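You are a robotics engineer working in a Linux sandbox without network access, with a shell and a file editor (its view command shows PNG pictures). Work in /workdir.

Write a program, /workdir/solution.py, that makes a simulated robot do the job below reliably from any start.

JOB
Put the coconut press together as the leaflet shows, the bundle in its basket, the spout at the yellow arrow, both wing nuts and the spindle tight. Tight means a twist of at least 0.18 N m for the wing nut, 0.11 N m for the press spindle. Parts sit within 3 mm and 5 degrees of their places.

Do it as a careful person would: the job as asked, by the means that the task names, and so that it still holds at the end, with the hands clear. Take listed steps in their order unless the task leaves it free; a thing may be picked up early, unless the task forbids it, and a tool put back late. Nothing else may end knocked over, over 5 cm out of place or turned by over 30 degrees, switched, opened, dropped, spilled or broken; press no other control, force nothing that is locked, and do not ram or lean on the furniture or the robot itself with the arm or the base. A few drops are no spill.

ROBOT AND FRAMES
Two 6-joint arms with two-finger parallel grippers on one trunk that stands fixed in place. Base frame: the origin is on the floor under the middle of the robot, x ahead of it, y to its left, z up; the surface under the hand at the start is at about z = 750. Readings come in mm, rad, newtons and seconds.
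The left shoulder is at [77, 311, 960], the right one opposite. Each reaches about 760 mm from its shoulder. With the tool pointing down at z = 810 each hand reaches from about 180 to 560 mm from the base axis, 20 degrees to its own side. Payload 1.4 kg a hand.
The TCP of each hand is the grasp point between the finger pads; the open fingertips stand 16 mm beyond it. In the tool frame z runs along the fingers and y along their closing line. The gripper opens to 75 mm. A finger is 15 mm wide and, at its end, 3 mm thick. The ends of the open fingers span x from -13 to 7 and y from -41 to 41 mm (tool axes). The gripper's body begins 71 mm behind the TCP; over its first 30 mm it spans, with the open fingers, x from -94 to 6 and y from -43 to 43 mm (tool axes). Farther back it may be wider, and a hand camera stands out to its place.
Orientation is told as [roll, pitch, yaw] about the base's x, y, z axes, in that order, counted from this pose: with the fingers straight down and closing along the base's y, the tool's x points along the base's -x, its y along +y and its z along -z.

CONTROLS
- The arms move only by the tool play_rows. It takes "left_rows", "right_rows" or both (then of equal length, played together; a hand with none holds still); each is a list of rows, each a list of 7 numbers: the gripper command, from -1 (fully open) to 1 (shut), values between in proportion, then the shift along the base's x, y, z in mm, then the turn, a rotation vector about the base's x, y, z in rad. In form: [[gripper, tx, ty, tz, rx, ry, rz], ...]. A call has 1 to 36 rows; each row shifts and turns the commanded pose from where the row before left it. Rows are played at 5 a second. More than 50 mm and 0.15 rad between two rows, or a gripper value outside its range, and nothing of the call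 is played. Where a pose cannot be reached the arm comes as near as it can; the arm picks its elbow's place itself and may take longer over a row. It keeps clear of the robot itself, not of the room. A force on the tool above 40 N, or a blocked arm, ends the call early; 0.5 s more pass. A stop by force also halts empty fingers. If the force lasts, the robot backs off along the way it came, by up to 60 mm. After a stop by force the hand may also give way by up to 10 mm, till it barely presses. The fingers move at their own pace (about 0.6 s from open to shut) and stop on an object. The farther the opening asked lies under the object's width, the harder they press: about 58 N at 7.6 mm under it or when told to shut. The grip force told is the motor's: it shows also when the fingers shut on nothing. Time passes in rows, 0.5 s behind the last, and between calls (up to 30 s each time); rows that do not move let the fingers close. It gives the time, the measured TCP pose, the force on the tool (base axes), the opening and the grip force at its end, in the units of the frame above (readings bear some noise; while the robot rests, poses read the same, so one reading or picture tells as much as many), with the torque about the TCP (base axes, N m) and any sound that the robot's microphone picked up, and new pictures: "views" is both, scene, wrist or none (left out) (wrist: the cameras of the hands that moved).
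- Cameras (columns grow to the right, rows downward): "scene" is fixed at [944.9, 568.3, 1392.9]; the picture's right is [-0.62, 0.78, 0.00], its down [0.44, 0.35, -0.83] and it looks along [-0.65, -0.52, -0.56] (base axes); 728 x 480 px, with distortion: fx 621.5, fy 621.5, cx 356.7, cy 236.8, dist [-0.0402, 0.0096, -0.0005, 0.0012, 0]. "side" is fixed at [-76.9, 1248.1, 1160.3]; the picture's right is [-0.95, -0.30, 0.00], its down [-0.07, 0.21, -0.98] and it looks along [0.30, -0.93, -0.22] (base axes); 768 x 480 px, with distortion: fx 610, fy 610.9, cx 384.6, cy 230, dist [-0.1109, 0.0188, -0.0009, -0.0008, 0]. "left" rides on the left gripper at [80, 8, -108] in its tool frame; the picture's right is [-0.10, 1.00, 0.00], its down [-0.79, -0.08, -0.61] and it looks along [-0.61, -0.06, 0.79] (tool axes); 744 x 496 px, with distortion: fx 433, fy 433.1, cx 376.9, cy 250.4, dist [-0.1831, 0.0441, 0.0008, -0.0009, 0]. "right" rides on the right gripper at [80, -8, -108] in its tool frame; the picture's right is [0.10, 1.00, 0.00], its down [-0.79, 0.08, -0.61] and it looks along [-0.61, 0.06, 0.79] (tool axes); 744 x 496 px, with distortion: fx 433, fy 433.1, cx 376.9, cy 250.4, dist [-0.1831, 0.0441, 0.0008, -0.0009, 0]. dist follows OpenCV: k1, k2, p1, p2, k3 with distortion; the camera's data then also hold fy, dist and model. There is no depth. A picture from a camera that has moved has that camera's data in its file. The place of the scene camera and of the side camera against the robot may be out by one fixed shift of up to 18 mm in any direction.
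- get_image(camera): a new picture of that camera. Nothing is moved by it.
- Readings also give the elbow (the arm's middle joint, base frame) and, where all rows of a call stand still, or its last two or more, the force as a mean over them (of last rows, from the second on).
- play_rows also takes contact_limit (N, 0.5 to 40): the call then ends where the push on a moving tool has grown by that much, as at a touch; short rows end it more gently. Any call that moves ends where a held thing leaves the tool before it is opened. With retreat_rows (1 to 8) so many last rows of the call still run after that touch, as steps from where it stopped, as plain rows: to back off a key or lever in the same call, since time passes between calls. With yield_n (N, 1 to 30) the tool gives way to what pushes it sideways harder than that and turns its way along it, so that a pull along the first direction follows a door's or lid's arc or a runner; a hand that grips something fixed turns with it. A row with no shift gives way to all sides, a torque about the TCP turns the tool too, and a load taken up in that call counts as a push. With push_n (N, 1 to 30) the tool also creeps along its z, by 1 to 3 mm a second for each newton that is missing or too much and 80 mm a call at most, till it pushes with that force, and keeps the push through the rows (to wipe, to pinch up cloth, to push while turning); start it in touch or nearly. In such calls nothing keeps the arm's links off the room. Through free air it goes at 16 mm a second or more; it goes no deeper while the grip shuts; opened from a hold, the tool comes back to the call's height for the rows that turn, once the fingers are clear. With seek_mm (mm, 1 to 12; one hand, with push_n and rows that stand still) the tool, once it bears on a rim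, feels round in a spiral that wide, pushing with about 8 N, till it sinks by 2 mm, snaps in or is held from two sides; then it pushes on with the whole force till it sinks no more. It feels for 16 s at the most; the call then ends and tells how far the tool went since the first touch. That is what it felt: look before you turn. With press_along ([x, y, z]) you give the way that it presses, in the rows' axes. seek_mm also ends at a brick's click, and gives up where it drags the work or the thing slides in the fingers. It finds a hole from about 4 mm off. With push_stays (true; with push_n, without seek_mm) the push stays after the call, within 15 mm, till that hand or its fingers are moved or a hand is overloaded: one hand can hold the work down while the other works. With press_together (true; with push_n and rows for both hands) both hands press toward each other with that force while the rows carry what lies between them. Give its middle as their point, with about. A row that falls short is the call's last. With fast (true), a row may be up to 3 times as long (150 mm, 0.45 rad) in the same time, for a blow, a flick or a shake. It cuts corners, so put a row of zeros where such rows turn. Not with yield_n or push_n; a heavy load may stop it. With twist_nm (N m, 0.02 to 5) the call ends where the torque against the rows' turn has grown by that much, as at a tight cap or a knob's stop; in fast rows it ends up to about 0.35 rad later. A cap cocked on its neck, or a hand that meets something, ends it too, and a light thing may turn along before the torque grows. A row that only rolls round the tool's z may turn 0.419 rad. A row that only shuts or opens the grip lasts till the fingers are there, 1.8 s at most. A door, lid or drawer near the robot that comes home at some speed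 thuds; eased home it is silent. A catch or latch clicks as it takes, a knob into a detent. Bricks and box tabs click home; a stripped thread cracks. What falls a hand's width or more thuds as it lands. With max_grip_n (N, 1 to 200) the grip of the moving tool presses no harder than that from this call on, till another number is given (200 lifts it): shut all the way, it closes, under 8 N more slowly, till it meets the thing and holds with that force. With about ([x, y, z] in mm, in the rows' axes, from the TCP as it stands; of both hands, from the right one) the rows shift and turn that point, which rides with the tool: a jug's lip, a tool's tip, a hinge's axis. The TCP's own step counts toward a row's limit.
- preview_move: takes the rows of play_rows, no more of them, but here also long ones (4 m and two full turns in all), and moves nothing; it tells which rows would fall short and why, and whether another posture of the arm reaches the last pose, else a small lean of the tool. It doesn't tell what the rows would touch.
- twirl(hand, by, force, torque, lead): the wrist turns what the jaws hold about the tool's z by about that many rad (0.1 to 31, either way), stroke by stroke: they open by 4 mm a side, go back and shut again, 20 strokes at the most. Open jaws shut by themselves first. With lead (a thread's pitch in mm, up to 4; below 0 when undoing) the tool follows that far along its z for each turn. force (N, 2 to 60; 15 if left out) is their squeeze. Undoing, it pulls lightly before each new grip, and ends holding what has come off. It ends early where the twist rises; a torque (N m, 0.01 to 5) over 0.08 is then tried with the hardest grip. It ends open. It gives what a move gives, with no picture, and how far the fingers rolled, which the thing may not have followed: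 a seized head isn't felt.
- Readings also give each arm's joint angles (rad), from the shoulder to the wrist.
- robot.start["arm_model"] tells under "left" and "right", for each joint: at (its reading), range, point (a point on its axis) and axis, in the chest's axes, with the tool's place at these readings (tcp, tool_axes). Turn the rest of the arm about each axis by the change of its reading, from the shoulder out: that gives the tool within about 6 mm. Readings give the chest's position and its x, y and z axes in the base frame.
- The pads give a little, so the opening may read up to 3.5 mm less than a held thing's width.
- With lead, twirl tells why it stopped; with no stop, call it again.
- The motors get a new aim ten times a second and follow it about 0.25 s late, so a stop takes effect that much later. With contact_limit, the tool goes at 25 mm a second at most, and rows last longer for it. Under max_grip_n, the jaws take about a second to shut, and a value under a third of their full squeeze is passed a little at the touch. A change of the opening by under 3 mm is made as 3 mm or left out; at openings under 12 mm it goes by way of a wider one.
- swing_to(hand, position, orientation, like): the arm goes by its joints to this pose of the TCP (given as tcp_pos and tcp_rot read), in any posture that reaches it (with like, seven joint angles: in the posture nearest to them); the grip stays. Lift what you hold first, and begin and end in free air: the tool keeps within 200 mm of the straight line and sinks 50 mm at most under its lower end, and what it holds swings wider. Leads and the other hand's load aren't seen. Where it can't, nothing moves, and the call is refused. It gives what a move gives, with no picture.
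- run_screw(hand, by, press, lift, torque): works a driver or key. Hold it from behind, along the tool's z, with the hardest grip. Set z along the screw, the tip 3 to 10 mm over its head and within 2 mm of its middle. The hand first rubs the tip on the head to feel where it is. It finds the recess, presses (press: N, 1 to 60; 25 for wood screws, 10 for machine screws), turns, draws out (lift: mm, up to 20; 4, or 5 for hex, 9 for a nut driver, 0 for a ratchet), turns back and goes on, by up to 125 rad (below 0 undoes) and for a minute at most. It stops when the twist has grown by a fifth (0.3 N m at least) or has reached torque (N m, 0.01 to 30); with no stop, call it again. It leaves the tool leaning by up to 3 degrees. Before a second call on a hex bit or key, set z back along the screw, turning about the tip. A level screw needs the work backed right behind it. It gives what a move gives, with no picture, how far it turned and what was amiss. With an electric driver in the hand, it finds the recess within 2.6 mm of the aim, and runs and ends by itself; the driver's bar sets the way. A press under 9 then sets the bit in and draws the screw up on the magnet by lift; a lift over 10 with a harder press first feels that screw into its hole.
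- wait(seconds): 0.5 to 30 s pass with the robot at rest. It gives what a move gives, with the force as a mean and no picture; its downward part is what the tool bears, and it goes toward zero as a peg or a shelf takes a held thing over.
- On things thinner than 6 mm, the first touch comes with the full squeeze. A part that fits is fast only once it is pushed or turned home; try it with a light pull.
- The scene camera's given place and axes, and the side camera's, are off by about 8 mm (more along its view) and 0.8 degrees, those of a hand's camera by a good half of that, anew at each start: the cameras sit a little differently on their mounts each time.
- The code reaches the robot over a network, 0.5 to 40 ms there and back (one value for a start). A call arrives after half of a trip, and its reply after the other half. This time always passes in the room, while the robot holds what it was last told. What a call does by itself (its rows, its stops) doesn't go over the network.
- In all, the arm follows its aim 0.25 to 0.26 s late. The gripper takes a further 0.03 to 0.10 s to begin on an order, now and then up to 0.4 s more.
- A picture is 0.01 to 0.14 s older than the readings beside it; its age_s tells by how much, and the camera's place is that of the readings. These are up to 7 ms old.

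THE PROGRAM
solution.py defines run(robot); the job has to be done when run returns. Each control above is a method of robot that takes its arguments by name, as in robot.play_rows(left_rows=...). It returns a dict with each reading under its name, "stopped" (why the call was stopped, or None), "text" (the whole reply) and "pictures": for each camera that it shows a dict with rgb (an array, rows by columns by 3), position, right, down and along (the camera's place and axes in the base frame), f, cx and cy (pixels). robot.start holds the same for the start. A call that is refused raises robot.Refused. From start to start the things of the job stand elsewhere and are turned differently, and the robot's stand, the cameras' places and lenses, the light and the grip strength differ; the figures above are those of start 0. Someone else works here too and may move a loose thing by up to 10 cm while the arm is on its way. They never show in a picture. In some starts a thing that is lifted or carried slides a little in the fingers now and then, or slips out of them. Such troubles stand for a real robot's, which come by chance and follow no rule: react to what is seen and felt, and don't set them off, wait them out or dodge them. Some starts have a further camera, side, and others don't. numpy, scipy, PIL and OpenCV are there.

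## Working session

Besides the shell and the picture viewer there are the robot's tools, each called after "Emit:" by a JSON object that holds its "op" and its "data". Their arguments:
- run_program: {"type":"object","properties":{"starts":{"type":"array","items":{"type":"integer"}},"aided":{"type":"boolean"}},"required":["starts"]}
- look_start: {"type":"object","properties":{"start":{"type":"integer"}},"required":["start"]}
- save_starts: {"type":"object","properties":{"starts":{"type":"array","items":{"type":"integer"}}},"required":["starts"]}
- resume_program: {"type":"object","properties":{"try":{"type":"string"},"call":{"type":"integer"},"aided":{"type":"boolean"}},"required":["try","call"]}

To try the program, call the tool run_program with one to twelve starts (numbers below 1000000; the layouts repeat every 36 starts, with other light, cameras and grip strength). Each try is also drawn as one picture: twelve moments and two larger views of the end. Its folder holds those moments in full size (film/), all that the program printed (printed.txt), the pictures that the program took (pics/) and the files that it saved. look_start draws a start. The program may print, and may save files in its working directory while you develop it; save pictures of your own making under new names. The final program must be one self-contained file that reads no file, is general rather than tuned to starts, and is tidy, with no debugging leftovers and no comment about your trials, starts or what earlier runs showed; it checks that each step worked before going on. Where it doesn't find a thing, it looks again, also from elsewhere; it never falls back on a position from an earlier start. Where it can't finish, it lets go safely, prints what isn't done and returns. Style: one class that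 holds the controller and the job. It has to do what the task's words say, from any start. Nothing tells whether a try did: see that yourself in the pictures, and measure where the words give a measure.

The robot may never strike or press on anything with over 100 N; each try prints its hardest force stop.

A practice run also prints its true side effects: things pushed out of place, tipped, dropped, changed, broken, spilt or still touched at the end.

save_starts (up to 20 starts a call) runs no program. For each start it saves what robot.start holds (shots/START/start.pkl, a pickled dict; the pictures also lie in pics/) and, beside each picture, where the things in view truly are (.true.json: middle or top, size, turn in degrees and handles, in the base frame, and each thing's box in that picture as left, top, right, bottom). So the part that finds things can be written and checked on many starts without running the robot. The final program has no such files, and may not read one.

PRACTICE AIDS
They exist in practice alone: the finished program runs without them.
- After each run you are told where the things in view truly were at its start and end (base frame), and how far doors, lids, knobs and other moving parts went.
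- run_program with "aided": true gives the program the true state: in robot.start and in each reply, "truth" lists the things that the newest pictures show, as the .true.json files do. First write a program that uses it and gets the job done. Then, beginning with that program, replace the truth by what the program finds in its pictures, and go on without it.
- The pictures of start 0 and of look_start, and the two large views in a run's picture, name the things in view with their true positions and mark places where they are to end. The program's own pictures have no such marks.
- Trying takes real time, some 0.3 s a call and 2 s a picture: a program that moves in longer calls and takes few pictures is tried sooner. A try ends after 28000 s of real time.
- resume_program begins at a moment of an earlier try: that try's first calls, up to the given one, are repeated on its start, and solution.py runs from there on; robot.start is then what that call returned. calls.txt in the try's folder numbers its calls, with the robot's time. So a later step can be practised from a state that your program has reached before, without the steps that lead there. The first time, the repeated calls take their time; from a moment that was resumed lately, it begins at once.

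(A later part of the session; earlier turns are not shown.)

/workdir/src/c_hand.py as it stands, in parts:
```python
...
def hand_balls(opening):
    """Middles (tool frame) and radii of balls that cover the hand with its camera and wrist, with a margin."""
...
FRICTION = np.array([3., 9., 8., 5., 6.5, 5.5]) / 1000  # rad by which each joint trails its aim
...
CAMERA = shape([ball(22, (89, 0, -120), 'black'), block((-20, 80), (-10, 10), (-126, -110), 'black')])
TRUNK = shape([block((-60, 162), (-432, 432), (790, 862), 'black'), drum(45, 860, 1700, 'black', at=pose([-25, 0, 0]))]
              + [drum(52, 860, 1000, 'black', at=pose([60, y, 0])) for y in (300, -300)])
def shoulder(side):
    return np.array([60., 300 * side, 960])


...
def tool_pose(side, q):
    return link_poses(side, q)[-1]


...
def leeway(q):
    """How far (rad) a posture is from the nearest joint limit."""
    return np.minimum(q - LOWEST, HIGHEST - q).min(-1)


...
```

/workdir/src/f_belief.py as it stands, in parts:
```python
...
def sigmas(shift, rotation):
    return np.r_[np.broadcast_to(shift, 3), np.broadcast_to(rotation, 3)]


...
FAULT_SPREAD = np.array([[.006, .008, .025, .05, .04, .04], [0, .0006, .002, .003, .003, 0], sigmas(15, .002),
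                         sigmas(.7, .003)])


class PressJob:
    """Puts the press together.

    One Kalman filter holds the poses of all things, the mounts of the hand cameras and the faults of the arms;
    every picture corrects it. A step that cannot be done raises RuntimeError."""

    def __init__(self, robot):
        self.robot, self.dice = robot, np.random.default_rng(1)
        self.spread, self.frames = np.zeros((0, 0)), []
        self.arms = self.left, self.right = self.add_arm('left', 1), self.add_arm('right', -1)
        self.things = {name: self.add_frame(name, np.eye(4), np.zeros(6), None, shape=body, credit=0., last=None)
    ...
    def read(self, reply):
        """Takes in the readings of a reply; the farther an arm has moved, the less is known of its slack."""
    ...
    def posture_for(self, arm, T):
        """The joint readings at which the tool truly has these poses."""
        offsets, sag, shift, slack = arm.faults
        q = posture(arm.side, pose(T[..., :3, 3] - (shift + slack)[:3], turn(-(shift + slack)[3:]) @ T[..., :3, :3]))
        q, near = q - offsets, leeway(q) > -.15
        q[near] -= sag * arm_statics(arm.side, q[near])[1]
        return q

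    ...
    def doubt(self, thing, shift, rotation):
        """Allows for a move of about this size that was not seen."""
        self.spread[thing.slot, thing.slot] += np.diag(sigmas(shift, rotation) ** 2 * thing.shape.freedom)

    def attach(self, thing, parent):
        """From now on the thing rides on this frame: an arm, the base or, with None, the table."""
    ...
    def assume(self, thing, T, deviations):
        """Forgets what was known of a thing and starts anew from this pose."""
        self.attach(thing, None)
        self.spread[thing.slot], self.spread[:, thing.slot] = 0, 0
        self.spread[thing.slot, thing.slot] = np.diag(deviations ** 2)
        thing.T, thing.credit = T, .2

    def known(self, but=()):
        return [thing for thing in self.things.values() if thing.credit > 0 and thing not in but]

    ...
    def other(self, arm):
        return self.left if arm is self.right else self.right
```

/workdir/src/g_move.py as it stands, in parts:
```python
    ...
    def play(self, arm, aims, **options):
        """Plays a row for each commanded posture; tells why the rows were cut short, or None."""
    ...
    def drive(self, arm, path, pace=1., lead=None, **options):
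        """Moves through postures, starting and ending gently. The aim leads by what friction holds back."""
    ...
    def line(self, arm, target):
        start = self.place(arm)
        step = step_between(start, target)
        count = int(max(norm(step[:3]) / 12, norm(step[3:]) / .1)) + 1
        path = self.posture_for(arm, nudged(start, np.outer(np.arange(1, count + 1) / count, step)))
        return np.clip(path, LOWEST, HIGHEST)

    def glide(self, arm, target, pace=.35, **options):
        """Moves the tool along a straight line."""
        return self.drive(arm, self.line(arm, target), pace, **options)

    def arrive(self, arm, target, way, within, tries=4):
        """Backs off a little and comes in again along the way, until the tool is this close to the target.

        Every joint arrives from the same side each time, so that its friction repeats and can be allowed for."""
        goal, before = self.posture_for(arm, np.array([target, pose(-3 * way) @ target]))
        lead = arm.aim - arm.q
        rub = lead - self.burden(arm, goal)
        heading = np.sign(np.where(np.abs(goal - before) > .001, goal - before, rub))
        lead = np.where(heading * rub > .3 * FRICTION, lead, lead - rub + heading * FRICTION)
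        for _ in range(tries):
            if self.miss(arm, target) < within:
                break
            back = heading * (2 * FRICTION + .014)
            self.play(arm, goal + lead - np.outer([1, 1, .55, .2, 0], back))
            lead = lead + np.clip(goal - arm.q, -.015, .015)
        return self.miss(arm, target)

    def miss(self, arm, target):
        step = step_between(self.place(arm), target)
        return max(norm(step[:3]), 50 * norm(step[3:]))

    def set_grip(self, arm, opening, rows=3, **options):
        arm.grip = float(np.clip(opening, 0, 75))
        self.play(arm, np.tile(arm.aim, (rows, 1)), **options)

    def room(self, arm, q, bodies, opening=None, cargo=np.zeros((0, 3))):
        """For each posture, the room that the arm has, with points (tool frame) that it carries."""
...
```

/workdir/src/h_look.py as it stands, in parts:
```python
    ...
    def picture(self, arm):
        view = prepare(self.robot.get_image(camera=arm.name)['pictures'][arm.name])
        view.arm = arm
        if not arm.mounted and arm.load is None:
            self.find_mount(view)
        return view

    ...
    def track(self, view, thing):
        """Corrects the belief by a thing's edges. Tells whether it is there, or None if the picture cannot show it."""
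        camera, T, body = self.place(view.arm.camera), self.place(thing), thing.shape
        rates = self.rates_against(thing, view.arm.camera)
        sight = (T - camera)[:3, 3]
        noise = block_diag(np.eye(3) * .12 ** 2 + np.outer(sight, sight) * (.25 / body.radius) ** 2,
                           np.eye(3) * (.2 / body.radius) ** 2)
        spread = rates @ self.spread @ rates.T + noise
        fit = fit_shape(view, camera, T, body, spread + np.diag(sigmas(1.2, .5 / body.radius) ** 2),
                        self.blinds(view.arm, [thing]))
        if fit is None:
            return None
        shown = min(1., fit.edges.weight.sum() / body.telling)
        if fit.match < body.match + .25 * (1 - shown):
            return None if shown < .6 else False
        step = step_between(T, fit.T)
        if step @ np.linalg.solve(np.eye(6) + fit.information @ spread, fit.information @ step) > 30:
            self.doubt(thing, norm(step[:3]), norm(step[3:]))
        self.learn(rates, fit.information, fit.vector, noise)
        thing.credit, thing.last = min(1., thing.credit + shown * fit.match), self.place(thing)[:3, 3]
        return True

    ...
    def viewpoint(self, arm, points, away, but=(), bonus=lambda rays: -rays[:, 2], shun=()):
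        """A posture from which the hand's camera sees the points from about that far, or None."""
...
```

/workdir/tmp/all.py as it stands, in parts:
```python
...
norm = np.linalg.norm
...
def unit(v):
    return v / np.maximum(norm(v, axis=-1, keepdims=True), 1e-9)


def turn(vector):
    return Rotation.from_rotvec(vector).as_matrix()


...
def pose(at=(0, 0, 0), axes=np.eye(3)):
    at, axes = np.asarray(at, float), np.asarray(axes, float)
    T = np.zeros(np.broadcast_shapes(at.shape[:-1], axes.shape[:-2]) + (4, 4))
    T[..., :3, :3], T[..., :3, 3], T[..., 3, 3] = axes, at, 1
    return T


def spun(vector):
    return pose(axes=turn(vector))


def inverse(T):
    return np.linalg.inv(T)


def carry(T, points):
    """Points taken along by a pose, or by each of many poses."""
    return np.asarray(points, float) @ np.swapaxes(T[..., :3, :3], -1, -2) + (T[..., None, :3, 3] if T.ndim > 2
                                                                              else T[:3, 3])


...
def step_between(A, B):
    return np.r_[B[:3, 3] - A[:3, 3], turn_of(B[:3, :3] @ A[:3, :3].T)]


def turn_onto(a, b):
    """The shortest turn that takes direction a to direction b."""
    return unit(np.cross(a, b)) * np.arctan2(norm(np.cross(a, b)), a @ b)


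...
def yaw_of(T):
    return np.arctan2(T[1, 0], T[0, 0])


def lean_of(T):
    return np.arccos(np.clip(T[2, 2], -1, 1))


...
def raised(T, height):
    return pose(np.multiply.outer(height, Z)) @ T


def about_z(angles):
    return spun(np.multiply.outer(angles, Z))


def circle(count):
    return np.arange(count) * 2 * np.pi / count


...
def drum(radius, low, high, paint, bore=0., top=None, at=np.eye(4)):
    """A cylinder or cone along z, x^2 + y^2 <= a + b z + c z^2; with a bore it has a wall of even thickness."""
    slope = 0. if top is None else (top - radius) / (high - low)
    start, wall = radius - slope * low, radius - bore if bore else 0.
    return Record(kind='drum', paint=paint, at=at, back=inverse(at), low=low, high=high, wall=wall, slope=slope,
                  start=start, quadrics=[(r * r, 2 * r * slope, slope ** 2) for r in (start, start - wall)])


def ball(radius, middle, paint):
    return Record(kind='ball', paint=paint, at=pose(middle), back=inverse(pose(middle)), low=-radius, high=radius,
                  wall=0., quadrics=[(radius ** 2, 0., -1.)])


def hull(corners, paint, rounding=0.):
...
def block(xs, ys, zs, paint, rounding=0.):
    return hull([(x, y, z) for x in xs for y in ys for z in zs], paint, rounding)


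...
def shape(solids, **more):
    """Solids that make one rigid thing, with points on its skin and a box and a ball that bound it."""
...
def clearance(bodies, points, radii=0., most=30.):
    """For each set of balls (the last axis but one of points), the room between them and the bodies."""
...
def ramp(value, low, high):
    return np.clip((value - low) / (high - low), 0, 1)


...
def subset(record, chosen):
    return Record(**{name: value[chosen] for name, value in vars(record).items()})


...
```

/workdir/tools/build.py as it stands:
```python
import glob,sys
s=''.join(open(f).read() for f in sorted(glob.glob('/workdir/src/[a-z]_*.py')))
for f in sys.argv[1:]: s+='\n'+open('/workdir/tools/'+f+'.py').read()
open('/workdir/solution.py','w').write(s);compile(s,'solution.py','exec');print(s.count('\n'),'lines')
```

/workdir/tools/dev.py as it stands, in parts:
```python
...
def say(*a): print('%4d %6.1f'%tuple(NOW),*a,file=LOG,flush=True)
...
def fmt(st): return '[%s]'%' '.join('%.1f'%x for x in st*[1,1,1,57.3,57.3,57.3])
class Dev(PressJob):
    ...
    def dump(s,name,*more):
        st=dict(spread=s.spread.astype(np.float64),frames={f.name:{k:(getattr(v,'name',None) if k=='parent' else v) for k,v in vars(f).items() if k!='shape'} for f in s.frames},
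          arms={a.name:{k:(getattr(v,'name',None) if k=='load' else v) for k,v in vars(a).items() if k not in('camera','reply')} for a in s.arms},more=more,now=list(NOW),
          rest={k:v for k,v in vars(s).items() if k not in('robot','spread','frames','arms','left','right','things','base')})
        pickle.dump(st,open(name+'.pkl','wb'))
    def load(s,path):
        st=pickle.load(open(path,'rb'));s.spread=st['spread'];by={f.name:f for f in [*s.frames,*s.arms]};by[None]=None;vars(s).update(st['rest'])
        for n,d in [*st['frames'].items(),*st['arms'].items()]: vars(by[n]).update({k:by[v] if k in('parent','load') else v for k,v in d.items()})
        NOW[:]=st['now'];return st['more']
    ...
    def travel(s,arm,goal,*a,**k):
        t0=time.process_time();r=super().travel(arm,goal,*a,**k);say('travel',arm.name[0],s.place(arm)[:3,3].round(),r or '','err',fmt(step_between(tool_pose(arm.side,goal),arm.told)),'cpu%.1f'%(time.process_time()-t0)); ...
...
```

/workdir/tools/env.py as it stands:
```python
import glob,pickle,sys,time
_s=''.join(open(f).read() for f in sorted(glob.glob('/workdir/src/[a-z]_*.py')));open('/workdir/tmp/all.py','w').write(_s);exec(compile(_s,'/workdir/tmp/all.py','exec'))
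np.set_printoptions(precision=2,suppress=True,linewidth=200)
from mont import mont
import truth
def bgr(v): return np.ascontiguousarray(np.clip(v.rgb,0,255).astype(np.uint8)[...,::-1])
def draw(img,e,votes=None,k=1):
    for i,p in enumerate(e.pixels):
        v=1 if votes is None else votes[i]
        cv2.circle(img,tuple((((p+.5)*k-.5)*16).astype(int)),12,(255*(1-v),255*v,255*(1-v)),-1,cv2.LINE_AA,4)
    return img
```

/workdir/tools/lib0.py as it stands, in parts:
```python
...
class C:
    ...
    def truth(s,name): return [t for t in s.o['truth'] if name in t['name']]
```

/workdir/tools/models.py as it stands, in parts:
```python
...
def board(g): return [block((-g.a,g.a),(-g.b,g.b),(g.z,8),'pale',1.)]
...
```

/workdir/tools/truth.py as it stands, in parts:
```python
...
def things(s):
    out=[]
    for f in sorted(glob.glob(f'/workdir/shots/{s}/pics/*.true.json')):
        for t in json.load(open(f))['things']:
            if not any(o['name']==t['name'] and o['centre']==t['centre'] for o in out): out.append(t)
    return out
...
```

View /workdir/tmp/a.png

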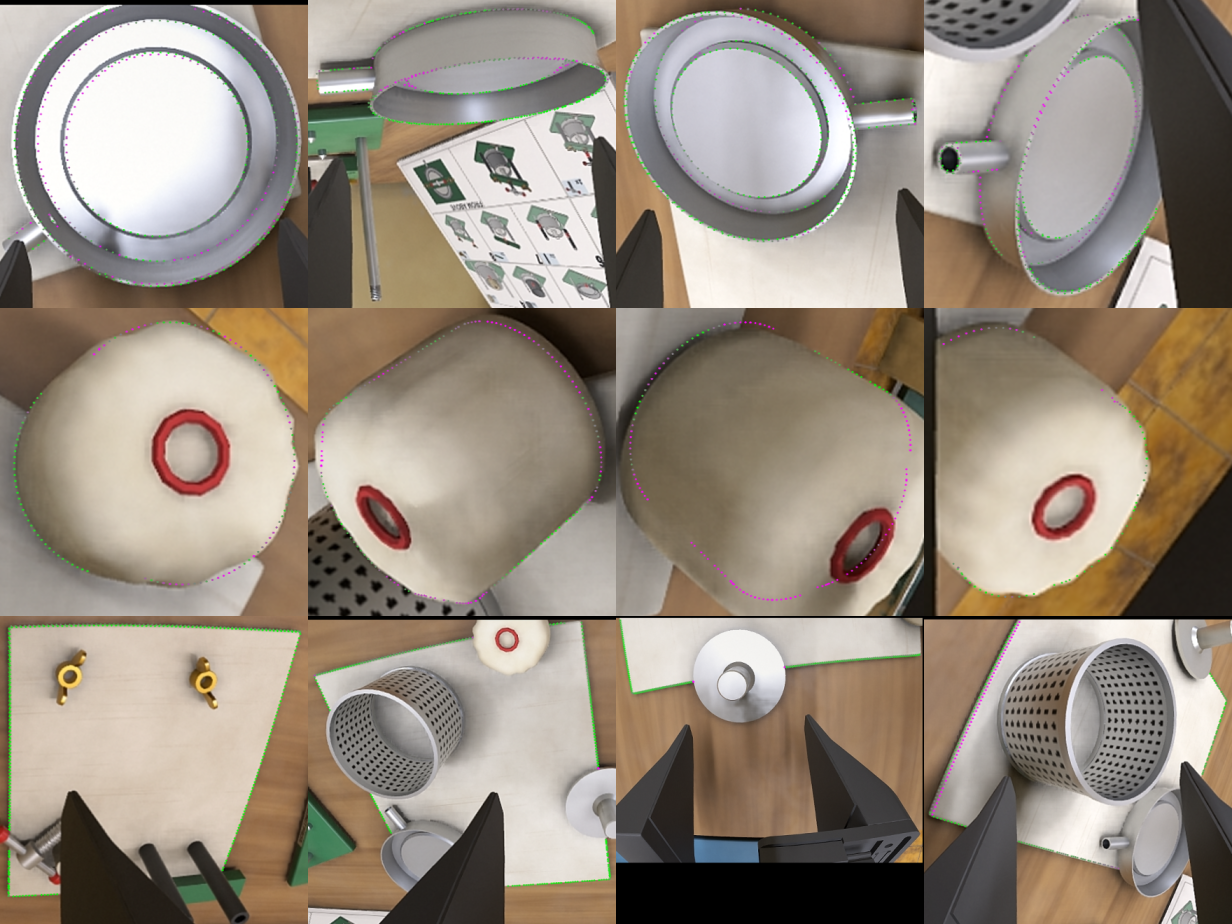

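```bash
cd /workdir; cat > src/d_parts.py <<'EOF'


# ---------------------------------------------------------------- the things (origin: middle of the underside)

TABLE, BOARD = 750., 8.
ROD_X, ROD_TOP, BASE_TOP, TUBE_LENGTH, BEAM_HEIGHT, BUSH_TOP, BAR_HEIGHT = 85.2, 161., 14., 114., 18., 23.7, 70.
ALONG_X, ALONG_Y = spun(Y * np.pi / 2), spun(-X * np.pi / 2)
RODS = pose([[ROD_X, 0, 0], [-ROD_X, 0, 0]])
FLAT = np.array([1., 1, 0, 0, 0, 1])


def part(solids, ways=1, mass=0., holds=(), leans=((0, 0),), freedom=np.ones(6), rough=.15, creases=.5, match=.36,
         squeeze=60.):
    """A shape that looks the same in so many ways about z (0: in all), and may rest at these leans about x and y.

    Each hold is a point between the pads, the closing line, the width there and its worth."""
    body = shape(solids, ways=ways, mass=mass, freedom=freedom, rough=rough, creases=creases, match=match,
                 squeeze=squeeze, holds=holds, grips=None, telling=50)
    rests = spun(np.radians([(*lean, 0) for lean in leans]))
    body.rests = raised(rests, -carry(rests, body.skin)[..., 2].min(1) * np.any(leans, 1))
    return body


def grips_of(body):
    """The tool poses, in a part's frame, from which the fingers can take it."""
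    if body.grips is None:
        found = []
        for point, closing, width, worth in body.holds:
            level = spun(turn_onto(Y, unit(np.array(closing, float)))) @ spun(np.outer(circle(30), Y))
            axes = np.vstack([level, level @ about_z(np.pi)])
            if body.ways == 0 or np.hypot(*point[:2]) > 45:
                axes = (about_z(circle(24))[:, None] @ pose(point) @ axes).reshape(-1, 4, 4)
            else:
                axes = pose(point) @ axes
            opening = min(width + (14 if width < 10 else 20), 75)
            for pad, firmness in (((1.5, 0, 10.5), .8), ((-1.5, 0, 3), 1.)):
                tools = axes @ pose(-np.array(pad))
                middles, radii = hand_balls(opening)
                free = clearance([(np.eye(4), body)], carry(tools, middles), radii) > 1.5
                found += [(T, width, opening, worth * firmness) for T in tools[free]]
        body.grips = Record(**dict(zip(('tool', 'width', 'opening', 'worth'), map(np.array, zip(*found)))))
    return body.grips


BASE = part([block((-105, 105), (-75, 75), (3.5, BASE_TOP), 'green', 1.5),
             hull([(x, y, z) for x, y in ((0, -73.5), (12.4, -62), (-12.4, -62)) for z in (13, 14.2)], 'brass')]
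            + [drum(5, 12, ROD_TOP - 1, 'steel', at=rod) for rod in RODS]
            + [drum(5, ROD_TOP - 1, ROD_TOP, 'steel', top=4, at=rod) for rod in RODS]
            + [drum(3.3, low, high, 'steel', top=top, at=pin) for pin in about_z(circle(4)) @ pose([46.1, 46.1, 0])
               for low, high, top in ((14, 20.2, None), (20.2, 22.7, .5))], freedom=FLAT, match=.33)
PAN = part([drum(60.4, 1, 2, 'steel'), drum(60.4, 2, 24, 'steel', bore=59.2, top=63.9),
            drum(45, 2, 9, 'steel', top=43.1), drum(5.8, -89, -61, 'steel', bore=4.8, at=pose(9 * Z) @ ALONG_Y)],
           mass=.15, holds=[((0, 62, 15), (0, 1, -.12), 1.5, 1.)])
BASKET = part([drum(49.8, 0, 75, 'steel', bore=46.5)], ways=0, mass=.15, holds=[((0, 48, 66), Y, 3.3, 1.)],
              leans=[(0, 0), (90, 0)])
BUNDLE = part([drum(21, 0, 6, 'pale', top=27.3), drum(27.3, 6, 44.5, 'pale'), drum(27.3, 44.5, 49, 'pale', top=22),
               drum(8.5, 50, 51, 'red', bore=5.8)], ways=0, mass=.08, holds=[((0, 0, 40), Y, 55, 1.)], rough=1.,
              creases=0., match=.27, squeeze=15.)
PLATE = part([drum(45, 1.5, 6, 'steel'), drum(15.7, 6, 11, 'steel', top=12), drum(12, 11, 50, 'steel'),
              drum(12, 50, 51, 'steel', top=11)], ways=0, mass=.2, holds=[((0, 0, 39), Y, 24, 1.)],
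             leans=[(0, 0), (55, 0)])
TUBE = part([drum(9.8, 0, TUBE_LENGTH, 'black', bore=5.9)], ways=0, mass=.05, leans=[(0, 0), (90, 0)], match=.45,
            holds=[((0, 0, 102), Y, 19.6, 1.), ((0, 0, 84), Y, 19.6, 1.)])
BEAM = part([block((-105, 105), (-16, 16), (0, BEAM_HEIGHT), 'green', 1.),
             drum(14.1, BEAM_HEIGHT, BUSH_TOP, 'brass', bore=9.8)]
            + [drum(5.75, -.1, BEAM_HEIGHT + .1, 'black', at=rod) for rod in RODS], ways=2, mass=.3,
            holds=[((x, 0, 10), Y, 32, 1 - abs(x) / 60) for x in (0, 25, -25)] + [((30, 0, 9), Z, 18, .3)],
            leans=[(0, 0), (90, 0)])
WING = ((9, 1), (16.5, 4.6), (25, 14.2), (23.6, 23), (14.4, 22.9), (9, 11.6))
NUT = part([drum(10.1, 0, 12.8, 'brass', bore=6)]
           + [hull([(side * x, y, z) for x, z in WING for y in (-1.8, 1.8)], 'brass') for side in (1, -1)],
           ways=2, mass=.03, holds=[((0, 0, 9), Y, 20, 1.), ((0, 0, 16), X, 49.5, .6)], match=.45,
           leans=[(0, 0), (35, 0), (0, 35), (90, 0), (127, 0)])
SPINDLE = part([drum(7.8, 0, 58, 'steel'), drum(12, 58, 79.5, 'steel'),
                drum(4.9, -43, 43, 'steel', at=pose(BAR_HEIGHT * Z) @ ALONG_X)]
               + [ball(9.2, (x, 0, BAR_HEIGHT), 'red') for x in (48, -48)], ways=2, mass=.2, leans=[(86, 0), (0, 0)],
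               holds=[((0, 0, BAR_HEIGHT), Y, 24, 1.), ((0, 0, 47), X, 15.6, .9), ((0, 0, 38), X, 15.6, .7)])
TRAY = part([block((-155, 155), (-135, 135), (1.5, BOARD), 'pale', 1.)], ways=2, freedom=FLAT, rough=1.5, creases=0.)
SOCKET = part([drum(16, 0, 30, 'pale', bore=8.6)], ways=0, freedom=FLAT, rough=.4)
LEAFLET = part([hull([(x, y, z) for x, z in ((-96, 0), (96, 0), (50, 265)) for y in (-280, 280)], 'pale')],
               freedom=FLAT, rough=4., creases=0.)
THINGS = {'base': BASE, 'left board': TRAY, 'right board': TRAY, 'basket': BASKET, 'pan': PAN, 'bundle': BUNDLE,
          'plate': PLATE, 'first tube': TUBE, 'second tube': TUBE, 'beam': BEAM, 'socket': SOCKET, 'spindle': SPINDLE,
          'first nut': NUT, 'second nut': NUT, 'leaflet': LEAFLET}
EOF
cat > src/i_grasp.py <<'EOF'

    # ------------------------------------------------------------ taking and putting down

    def merits(self, arm, thing, poses, grips, rise):
        """How well (0 to 1) the arm could hold the thing at each pose by each grip, lift it and draw back from it."""
        tools = (poses[:, None] @ grips.tool).reshape(-1, 4, 4)
        openings = np.tile(np.minimum(grips.opening, 62) if thing.shape is BUNDLE else grips.opening, len(poses))
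        bodies = self.bodies([thing])
        merit = np.ones(len(tools)) * ramp(-tools[:, 2, 2], -.6, 1.)
        lifts = np.linspace(rise, 0, int(rise / 25) + 2)
        stages = [(lift, 0) for lift in lifts] + [(0, APPROACH), (0, APPROACH / 2)]
        for with_room in (False, True):
            for lift, back in stages:
                for opening in np.unique(openings):
                    rows = np.flatnonzero((merit > 0) & (openings == opening))
                    for rows in np.array_split(rows, len(rows) // 1500 + 1) if len(rows) else ():
                        q = self.posture_for(arm, raised(tools[rows], lift) @ pose(-back * Z))
                        ease = ramp(leeway(q), .03, .3)
                        if with_room:
                            ease = ramp(self.room(arm, q, bodies, opening), .3, 4)
                        merit[rows] = np.minimum(merit[rows], ease * ramp(-tools[rows, 2, 2], -.6, 1.))
        return merit.reshape(len(poses), -1)

    def spare_places(self, thing, count=60):
        """Poses in which the thing could be put down on a free part of a board."""
        body, boards = thing.shape, [self.place(board) for board in self.known() if board.shape is TRAY]
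        spots = self.dice.uniform(-1, 1, (6 * count, 3)) * (TRAY.half - .7 * body.radius) * [1, 1, 0] + BOARD * Z
        poses = np.array(boards)[self.dice.integers(len(boards), size=len(spots))] @ pose(spots)
        poses = poses @ about_z(self.dice.uniform(0, 2 * np.pi, len(spots))) @ body.rests[0]
        return poses[clearance(self.bodies([thing]), carry(raised(poses, 14.), body.skin)) > 12][:count]

    def plan_grip(self, thing, goals, rise):
        """The arm and the grip by which to take the thing, and where to put it down first if no grip serves both ends."""
        grips, here = grips_of(thing.shape), self.place(thing)[None]
        taking = [self.merits(arm, thing, here, grips, LIFT)[0] * grips.worth for arm in self.arms]
        plans = []
        for arm, merit in zip(self.arms, taking):
            rows = np.argsort(-merit)[:min(np.count_nonzero(merit), 400)]
            if len(rows):
                both = merit[rows] * self.merits(arm, thing, goals, subset(grips, rows), rise).max(0)
                plans.append((both.max(), arm, rows[both.argmax()], None))
        if plans and max(plan[0] for plan in plans) < .15:
            places = self.spare_places(thing)
            onward = np.full(len(places), .01)
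            for arm in self.arms:
                merit = self.merits(arm, thing, goals, grips, rise).max(0) * grips.worth
                rows = np.argsort(-merit)[:150]
                onward = np.maximum(onward, (merit[rows] * self.merits(arm, thing, places, subset(grips, rows), LIFT)).max(1))
            for arm, merit in zip(self.arms, taking):
                rows = np.argsort(-merit)[:60]
                both = merit[rows] * self.merits(arm, thing, places, subset(grips, rows), LIFT) * np.sqrt(onward[:, None])
                place, row = np.unravel_index(both.argmax(), both.shape)
                plans.append((.6 * both.max(), arm, rows[row], places[place]))
        merit, arm, row, stopover = max(plans, key=lambda plan: plan[0], default=(0, None, 0, None))
        if merit <= 0:
            raise RuntimeError(f'no hand can take the {thing.name}')
        return Record(arm=arm, grip=subset(grips, row), stopover=stopover, merit=merit)

    def still_there(self, arm, thing, T):
        """Looks whether the thing is still at this pose, and keeps track of its neighbours too."""
        self.doubt(thing, 3, .04)
        self.look(arm, self.known([thing]) + [thing])
        step = step_between(T, self.place(thing))
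        return thing.credit > 0 and norm(step[:3]) < 10 and norm(step[3:]) < .25

    def take(self, arm, thing, grip):
        """Picks the thing up; tells whether it is in the hand."""
        planned, arm.grip = self.place(thing), grip.opening
        if self.travel(arm, self.posture_for(arm, planned @ grip.tool @ pose(-APPROACH * Z))):
            return False
        if not self.still_there(arm, thing, planned):
            return False
        self.glide(arm, self.place(thing) @ grip.tool)
        self.doubt(thing, 1, .02)
        there = self.look(arm, [thing])[0] is not False
        if there and self.miss(arm, self.place(thing) @ grip.tool) > 2.5:
            self.glide(arm, self.place(thing) @ grip.tool)
        if there and self.miss(arm, self.place(thing) @ grip.tool) < 7:
            self.set_grip(arm, 0, 7, max_grip_n=thing.shape.squeeze)
            if -6 < arm.opening - grip.width < 5:
                self.attach(thing, arm)
                arm.held, arm.spread = arm.opening, grip.opening
                self.glide(arm, raised(self.place(arm), LIFT))
                return self.holds(arm)
        self.draw_back(arm, grip.opening)
        return False

    def holds(self, arm):
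        """Looks how the load sits in the fingers; one that has slipped out of them counts as lost."""
        thing = arm.load
        if arm.opening > .5 * arm.held:
            view = self.picture(arm)
            for shift, rotation in ((2, .06), (6, .25)):
                self.doubt(thing, shift, rotation)
                if self.track(view, thing):
                    return True
            if abs(arm.opening - arm.held) < 1:
                return True
        self.attach(thing, None)
        thing.credit, thing.last = 0, self.place(thing)[:3, 3]
        return False

    def draw_back(self, arm, opening):
        self.set_grip(arm, opening)
        self.glide(arm, self.place(arm) @ pose(-APPROACH * Z))

    def let_go(self, arm, parent=None):
        """Eases the arm off, opens the hand and draws it back."""
        thing = arm.load
        self.play(arm, np.tile(arm.q + np.clip(arm.aim - arm.q, -FRICTION / 2, FRICTION / 2), (2, 1)))
        self.attach(thing, parent)
        self.draw_back(arm, min(arm.spread, 63))
        self.doubt(thing, 1.5, .03)

    def put_down(self, arm, T):
        """Sets the load down at this pose on the bench."""
        thing = arm.load
        if self.travel(arm, self.posture_for(arm, raised(T, LIFT) @ inverse(thing.T))) is None and self.holds(arm):
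            self.glide(arm, raised(T, -4.) @ inverse(thing.T), .25)
            self.let_go(arm)
            self.doubt(thing, 3, .1)
            self.look(arm, [thing])

    def park(self, arm):
        if norm(arm.q - PARKED) > .15:
            self.travel(arm, PARKED)

    def fetch(self, thing, seats, rise):
        """Gets the thing into a hand that can bring it to one of these seats on the base; gives the arm and the seat."""
        for _ in range(8):
            arm = thing.parent
            if arm not in self.arms:
                self.inspect(thing)
                plan = self.plan_grip(thing, self.place(self.base) @ seats, rise)
                arm = plan.arm
                self.park(self.other(arm))
                if self.take(arm, thing, plan.grip) and plan.stopover is not None:
                    self.put_down(arm, plan.stopover)
            if arm.load is thing:
                grip = Record(tool=inverse(thing.T)[None], opening=np.array([arm.spread]))
                merits = self.merits(arm, thing, self.place(self.base) @ seats, grip, rise)
                if merits.max() > 0:
                    return arm, seats[merits.argmax()]
                places = self.spare_places(thing)
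                self.put_down(arm, places[self.merits(arm, thing, places, grip, LIFT).argmax()])
        raise RuntimeError(f'the {thing.name} could not be picked up')
EOF
cat > src/j_fit.py <<'EOF'

    # ------------------------------------------------------------ fitting parts

    def press_parts(self):
        return [self.base] + [thing for thing in self.known() if thing.parent is self.base]

    def watch(self, arm, points, sweep):
        """Brings the other hand's camera to where it sees these points from the side, clear of these tool poses."""
        watcher, own = self.other(arm), unit(points.mean(0) - self.place(arm.camera)[:3, 3])
        shun = [(T, HAND_SPACE) for T in sweep]
        q = self.viewpoint(watcher, points, 190 + .5 * norm(np.ptp(points, axis=0)), self.press_parts() + [arm.load],
                           lambda rays: -1.5 * (rays @ own) ** 2 - 2 * (rays[:, 2] + .45) ** 2, shun)
        if q is not None:
            self.travel(watcher, q)

    def hover(self, arm, seat, height, within):
        """Holds the load this high over its seat on the base, as both cameras see it; tells whether it still has it."""
        thing = arm.load
        for look in range(4):
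            self.doubt(thing, .4, .01)
            for viewer in (arm, self.other(arm)):
                self.look(viewer, self.press_parts() + [thing])
            target = raised(self.place(self.base) @ seat, height) @ inverse(thing.T)
            miss = self.miss(arm, target)
            if miss > 4:
                self.glide(arm, target, .3)
            self.arrive(arm, target, -Z, within, 6)
            if arm.opening < .5 * arm.held:
                return self.holds(arm)
            if miss < 2.5:
                break
        return True

    def height_over(self, thing, seat):
        return (inverse(self.place(self.base) @ seat) @ self.place(thing))[2, 3]

    def lower(self, arm, by, pace=.15):
        """Goes straight on down with the same lead of the aim; tells how far the tool got."""
        start = self.place(arm)
        self.drive(arm, self.line(arm, raised(start, -by)), pace, arm.aim - arm.q)
        return (start - self.place(arm))[2, 3]

    def offer(self, thing, seats, entry):
        """Brings a part over its seat, which it enters at this height, and the other hand's camera beside it."""
        arm, seat = self.fetch(thing, seats, entry + 18)
        goal = self.place(self.base) @ seat
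        if self.travel(arm, self.posture_for(arm, raised(goal, entry + 18) @ inverse(thing.T))) or not self.holds(arm):
            return None, None
        self.watch(arm, carry(raised(goal, entry), guides_of(thing.shape)),
                   raised(goal, np.array([0, entry / 2, entry + 18])) @ inverse(thing.T))
        return arm, seat

    def fit(self, thing, seats, entry, within):
        """Puts a part on one of these seats on the base, and looks whether it sits there."""
        for _ in range(5):
            arm, seat = self.offer(thing, seats, entry)
            for _ in range(6 if arm else 0):
                if not self.hover(arm, seat, entry + 4, within):
                    break
                self.lower(arm, min(entry + 8, 16), .1)
                height = self.height_over(thing, seat)
                if height < entry - 5 and height > 1:
                    self.lower(arm, height + 5, .3)
                if self.height_over(thing, seat) < 2.5:
                    self.let_go(arm, self.base)
                    for viewer in self.arms:
                        self.look(viewer, self.press_parts())
                    break
                self.glide(arm, raised(self.place(arm), entry + 14 - self.height_over(thing, seat)))
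            if self.sits(thing, seats):
                return
        raise RuntimeError(f'the {thing.name} does not go into its place')

    def sits(self, thing, seats):
        """Whether the thing is believed to be on one of these seats."""
        for T in inverse(self.place(self.base) @ seats) @ self.place(thing):
            turned = abs(yaw_of(T)) if thing.shape.ways else 0
            if norm(T[:2, 3]) < 2.5 and abs(T[2, 3]) < 2.5 and max(turned, lean_of(T)) < .07:
                return thing.credit > 0 and thing.parent is self.base
        return False
EOF
python3 - <<'EOF'
p='/workdir/src/d_parts.py';s=open(p).read()
s+='''

def guides_of(body):
    """The points of a part that have to meet their places when it is fitted."""
    return RODS[:, :3, 3] if body is BEAM else np.zeros((1, 3))


def seats_at(body, x, z):
    return pose([x, 0, z]) @ about_z(circle(12 if body.ways == 0 or body is NUT or body is SPINDLE else body.ways))
'''
open(p,'w').write(s)
p='/workdir/src/f_belief.py';s=open(p).read()
s=s.replace('''

class PressJob''','''
PARKED = np.array([-.45, 0., 1.55, 1.4, np.pi / 2, 0.])
APPROACH, LIFT = 42., 36.


class PressJob''').replace("sigmas(.7, .003)])\n\n","sigmas(.7, .003)])\n")
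open(p,'w').write(s)
p='/workdir/src/c_hand.py';s=open(p).read()
s=s.replace('''TRUNK = shape''','''HAND_SPACE = shape([block((-115, 125), (-75, 75), (-230, -40), 'black')])
TRUNK = shape''')
open(p,'w').write(s)
p='/workdir/src/g_move.py';s=open(p).read()
s=s.replace("lead = lead + np.clip(goal - arm.q, -.015, .015)","lead = lead + .6 * np.clip(goal - arm.q, -.015, .015)")
s=s.replace('''        step = step_between(self.place(arm), target)
        return max(norm(step[:3]), 50 * norm(step[3:]))''','''        """How far (mm) the tool, or the leading end of its load, is from the target; a load's height counts less."""
        tool = self.place(arm)
        points = carry(arm.load.T, guides_of(arm.load.shape)) if arm.load else np.zeros((1, 3))
        shifts = (carry(target, points) - carry(tool, points)) * [1, 1, .3 if arm.load else 1]
        return max(norm(shifts, axis=1).max(), 30 * norm(step_between(tool, target)[3:]))''')
open(p,'w').write(s)
p='/workdir/src/h_look.py';s=open(p).read()
s=s.replace('''        noise = block_diag(np.eye(3) * .12 ** 2 + np.outer(sight, sight) * (.25 / body.radius) ** 2,
                           np.eye(3) * (.2 / body.radius) ** 2)
''','''        noise = body.rough ** 2 * block_diag(np.eye(3) + np.outer(sight, sight) * 2 / body.radius ** 2,
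                                             np.eye(3) * 2 / body.radius ** 2)
''')
s=s.replace('''        if fit is None:
            return None
        shown''','''        if fit is None or norm(sight) > 650:
            return None
        shown''')
s+='''
    def nearer_arm(self, point):
        """The empty hand that is nearer to a point."""
        return min(self.arms, key=lambda arm: (arm.load is not None, norm(point - shoulder(arm.side))))

    def inspect(self, thing):
        """Takes a close look at a thing; one that is not where it was is searched for."""
        for _ in range(4):
            self.find([thing])
            middle = carry(self.place(thing), thing.shape.middle)
            arm = self.nearer_arm(middle)
            self.park(self.other(arm))
            q = self.viewpoint(arm, middle, 170 + thing.shape.radius, [thing])
            if q is not None:
                arm.grip = 75.
                self.travel(arm, q)
            self.doubt(thing, 3, .05)
            if self.look(arm, self.known([thing]) + [thing])[-1]:
                return
        raise RuntimeError(f'the {thing.name} cannot be made out')
'''
open(p,'w').write(s)
EOF
cat > tools/aid.py <<'EOF'
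KEY={'press base':'base','spouted drip pan':'pan','punched press basket':'basket','grated coconut bundle':'bundle','pressing plate':'plate','spacer tube':'tube','cross beam':'beam','wing nut':'nut','press spindle':'spindle','coconut press parts board':'board'}
def seed(j,wanted):
    for n,L in j.robot.truth.items():
        if n not in KEY: continue
        k=KEY[n]
        for t,x in zip(sorted(L,key=lambda t:-t['centre'][1]),{'board':('left ','right '),'tube':('first ','second '),'nut':('first ','second ')}.get(k,('',))):
            th=j.things[x+k];R=turn(Z*np.radians(t['yaw']+90*(k=='board')))
            if th.credit>0 or th not in wanted: continue
            if k=='spindle': R=R@turn(X*np.radians(t['tilt']))
            j.assume(th,pose(np.array(t['centre'])-R@th.shape.middle,R),sigmas(2,.12 if t['tilt'] else .01))
            if k in('base','board'): j.assume(th,pose([*t['centre'][:2],750],R),sigmas([.5,.5,.1],[.001,.001,.01]))
Dev.find=seed
def begin(j):
    seed(j,list(j.things.values()));a,b=j.things['first tube'].T,j.things['second tube'].T
    j.assume(j.things['socket'],pose((b+(b-a)*95/60)[:3,3]),sigmas([8,8,.1],.001))
    j.assume(j.things['leaflet'],pose((j.things['left board'].T+j.things['right board'].T)[:3,3]/2+[310,0,0]),sigmas([15,1,0],[0,0,.06]))
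    for arm in j.arms: j.look(arm,j.known()[:3])
EOF
cat >> tools/dev.py <<'EOF'
def spy(name,show=lambda s,r,*a:r):
    f=getattr(Dev,name)
    def g(s,*a,**k):
        t0=time.process_time();r=f(s,*a,**k);say(name,*[x.name for x in a if hasattr(x,'name')],'=>',show(s,r,*a),'cpu%.1f'%(time.process_time()-t0));return r
    setattr(Dev,name,g)
def wr(arm): return 'F%s M%s o%.1f'%(np.array(arm.reply[arm.name+'_ft_force']),np.array(arm.reply[arm.name+'_wrist_torque']),arm.opening)
spy('plan_grip',lambda s,r,t,*a:'%s m%.2f tcp%s z%s x%s stop%s'%(r.arm.name,r.merit,r.grip.tool[:3,3].round(),(s.place(t)@r.grip.tool)[:3,2],(s.place(t)@r.grip.tool)[:3,0],None if r.stopover is None else r.stopover[:3,3]))
spy('take',lambda s,r,arm,t,g:(r,wr(arm),r and fmt(step_between(inverse(g.tool),t.T)),((arm.aim-arm.q)*1e3).round()))
spy('lower',lambda s,r,arm,by,*a:'%.1f of %.1f %s rel%s'%(r,by,wr(arm),arm.load and fmt(step_between(np.eye(4),inverse(s.place(s.base))@s.place(arm.load)))))
spy('sits',lambda s,r,t,*a:(r,t.T[:3,3],'y%.1f l%.1f'%(57.3*yaw_of(t.T),57.3*lean_of(t.T))))
EOF
cat > tools/e7.py <<'EOF'
def main(j):
    begin(j)
    for n,x,z,entry,within in (('pan',0,14,9,.8),('basket',0,16,22,.8),('bundle',0,23,70,1),('plate',0,73,19,.7),('first tube',ROD_X,14,147,.5),('second tube',-ROD_X,14,147,.5),('beam',0,128,33,.6)):
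        t=j.things[n];say('=====',n);j.dump('cp_'+n);j.fit(t,seats_at(t.shape,x,z),entry,within)
    j.dump('cp_nut');say('===== end')
EOF
python3 tools/build.py dev aid e7; cd tools; python3 -c "
from env import *
for n,b in THINGS.items():
    t=time.time()
    if b.holds: print(n,len(grips_of(b).tool),b.rests[:,2,3],'%.1f'%(time.time()-t))
print(tool_pose(1,PARKED))"
```

```text
1363 lines
basket 384 [ 0.   49.76] 0.1
pan 230 [0.] 0.1
bundle 2880 [0.] 0.1
plate 1536 [ 0.   35.96] 0.1
first tube 4560 [0.   9.75] 0.2
second tube 4560 [0.   9.75] 0.0
beam 236 [ 0. 16.] 0.0
spindle 262 [7.68 0.  ] 0.0
first nut 240 [ 0.    5.76  5.79 10.04 15.73] 0.0
second nut 240 [ 0.    5.76  5.79 10.04 15.73] 0.0
[[  -0.88   -0.43    0.17  299.81]
 [  -0.43    0.9     0.08  415.84]
 [  -0.19    0.     -0.98 1044.76]
 [   0.      0.      0.      1.  ]]
```

Emit:
{"op": "run_program", "data": {"starts": [0], "aided": true}}

```text
start 0: the program ran to its end; ended at 283 s after 197 calls; force stops 0; side effects: none; picture: runs/011_start0/film.png
truly, at the start (base frame, mm): press base middle [390.0, 26.0, 830.0], turned 18.0 degrees; spouted drip pan middle [469.0, 241.0, 770.0], turned -70.0 degrees; punched press basket middle [294.0, 282.0, 795.0], turned 101.0 degrees; grated coconut bundle middle [225.0, 395.0, 784.0], turned -132.0 degrees; pressing plate middle [405.0, 471.0, 783.0], turned 98.0 degrees; spacer tube middle [461.0, -179.0, 815.0], turned -83.0 degrees; spacer tube middle [469.0, -239.0, 815.0], turned -83.0 degrees; cross beam middle [527.0, -202.0, 770.0], turned -79.0 degrees; wing nut middle [269.0, -248.0, 770.0], turned -149.0 degrees; wing nut middle [280.0, -373.0, 770.0], turned 165.0 degrees; press spindle middle [454.0,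 -357.0, 769.0], turned 51.0 degrees; coconut press parts board middle [384.0, 326.0, 754.0], turned -86.0 degrees; coconut press parts board middle [383.0, -275.0, 769.0], turned -83.0 degrees
truly, at the end (base frame, mm): press base middle [390.0, 26.0, 830.0], turned 18.0 degrees; spouted drip pan middle [396.0, 15.0, 777.0], turned 28.0 degrees; punched press basket middle [390.0, 27.0, 806.0], turned -25.0 degrees; grated coconut bundle middle [225.0, 395.0, 784.0], turned -132.0 degrees; pressing plate middle [405.0, 471.0, 783.0], turned 98.0 degrees; spacer tube middle [461.0, -179.0, 815.0], turned -83.0 degrees; spacer tube middle [469.0, -239.0, 815.0], turned -83.0 degrees; cross beam middle [527.0, -202.0, 770.0], turned -79.0 degrees; wing nut middle [269.0, -248.0, 770.0], turned -149.0 degrees; wing nut middle [280.0, -373.0, 770.0], turned 165.0 degrees; press spindle middle [454.0, -357.0, 769.0], turned 51.0 degrees; coconut press parts board middle [384.0, 326.0, 754.0], turned -86.0 degrees; coconut press leaflet middle [700.0, 16.0, 883.0], turned -90.0 degrees; coconut press parts board middle [383.0, -275.0, 769.0], turned -83.0 degrees; grooved side rail middle [500.0, 337.0, 499.0], turned -90.0 degrees
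Traceback (most recent call last):
  File "solution.py", line 1327, in run
    try: main(j)
         ~~~~^^^
  File "solution.py", line 1362, in main
    t=j.things[n];say('=====',n);j.dump('cp_'+n);j.fit(t,seats_at(t.shape,x,z),entry,within)
                                                 ~~~~~^^^^^^^^^^^^^^^^^^^^^^^^^^^^^^^^^^^^^^
  File "solution.py", line 1271, in fit
    raise RuntimeError(f'the {thing.name} does not go into its place')
RuntimeError: the basket does not go into its place
```

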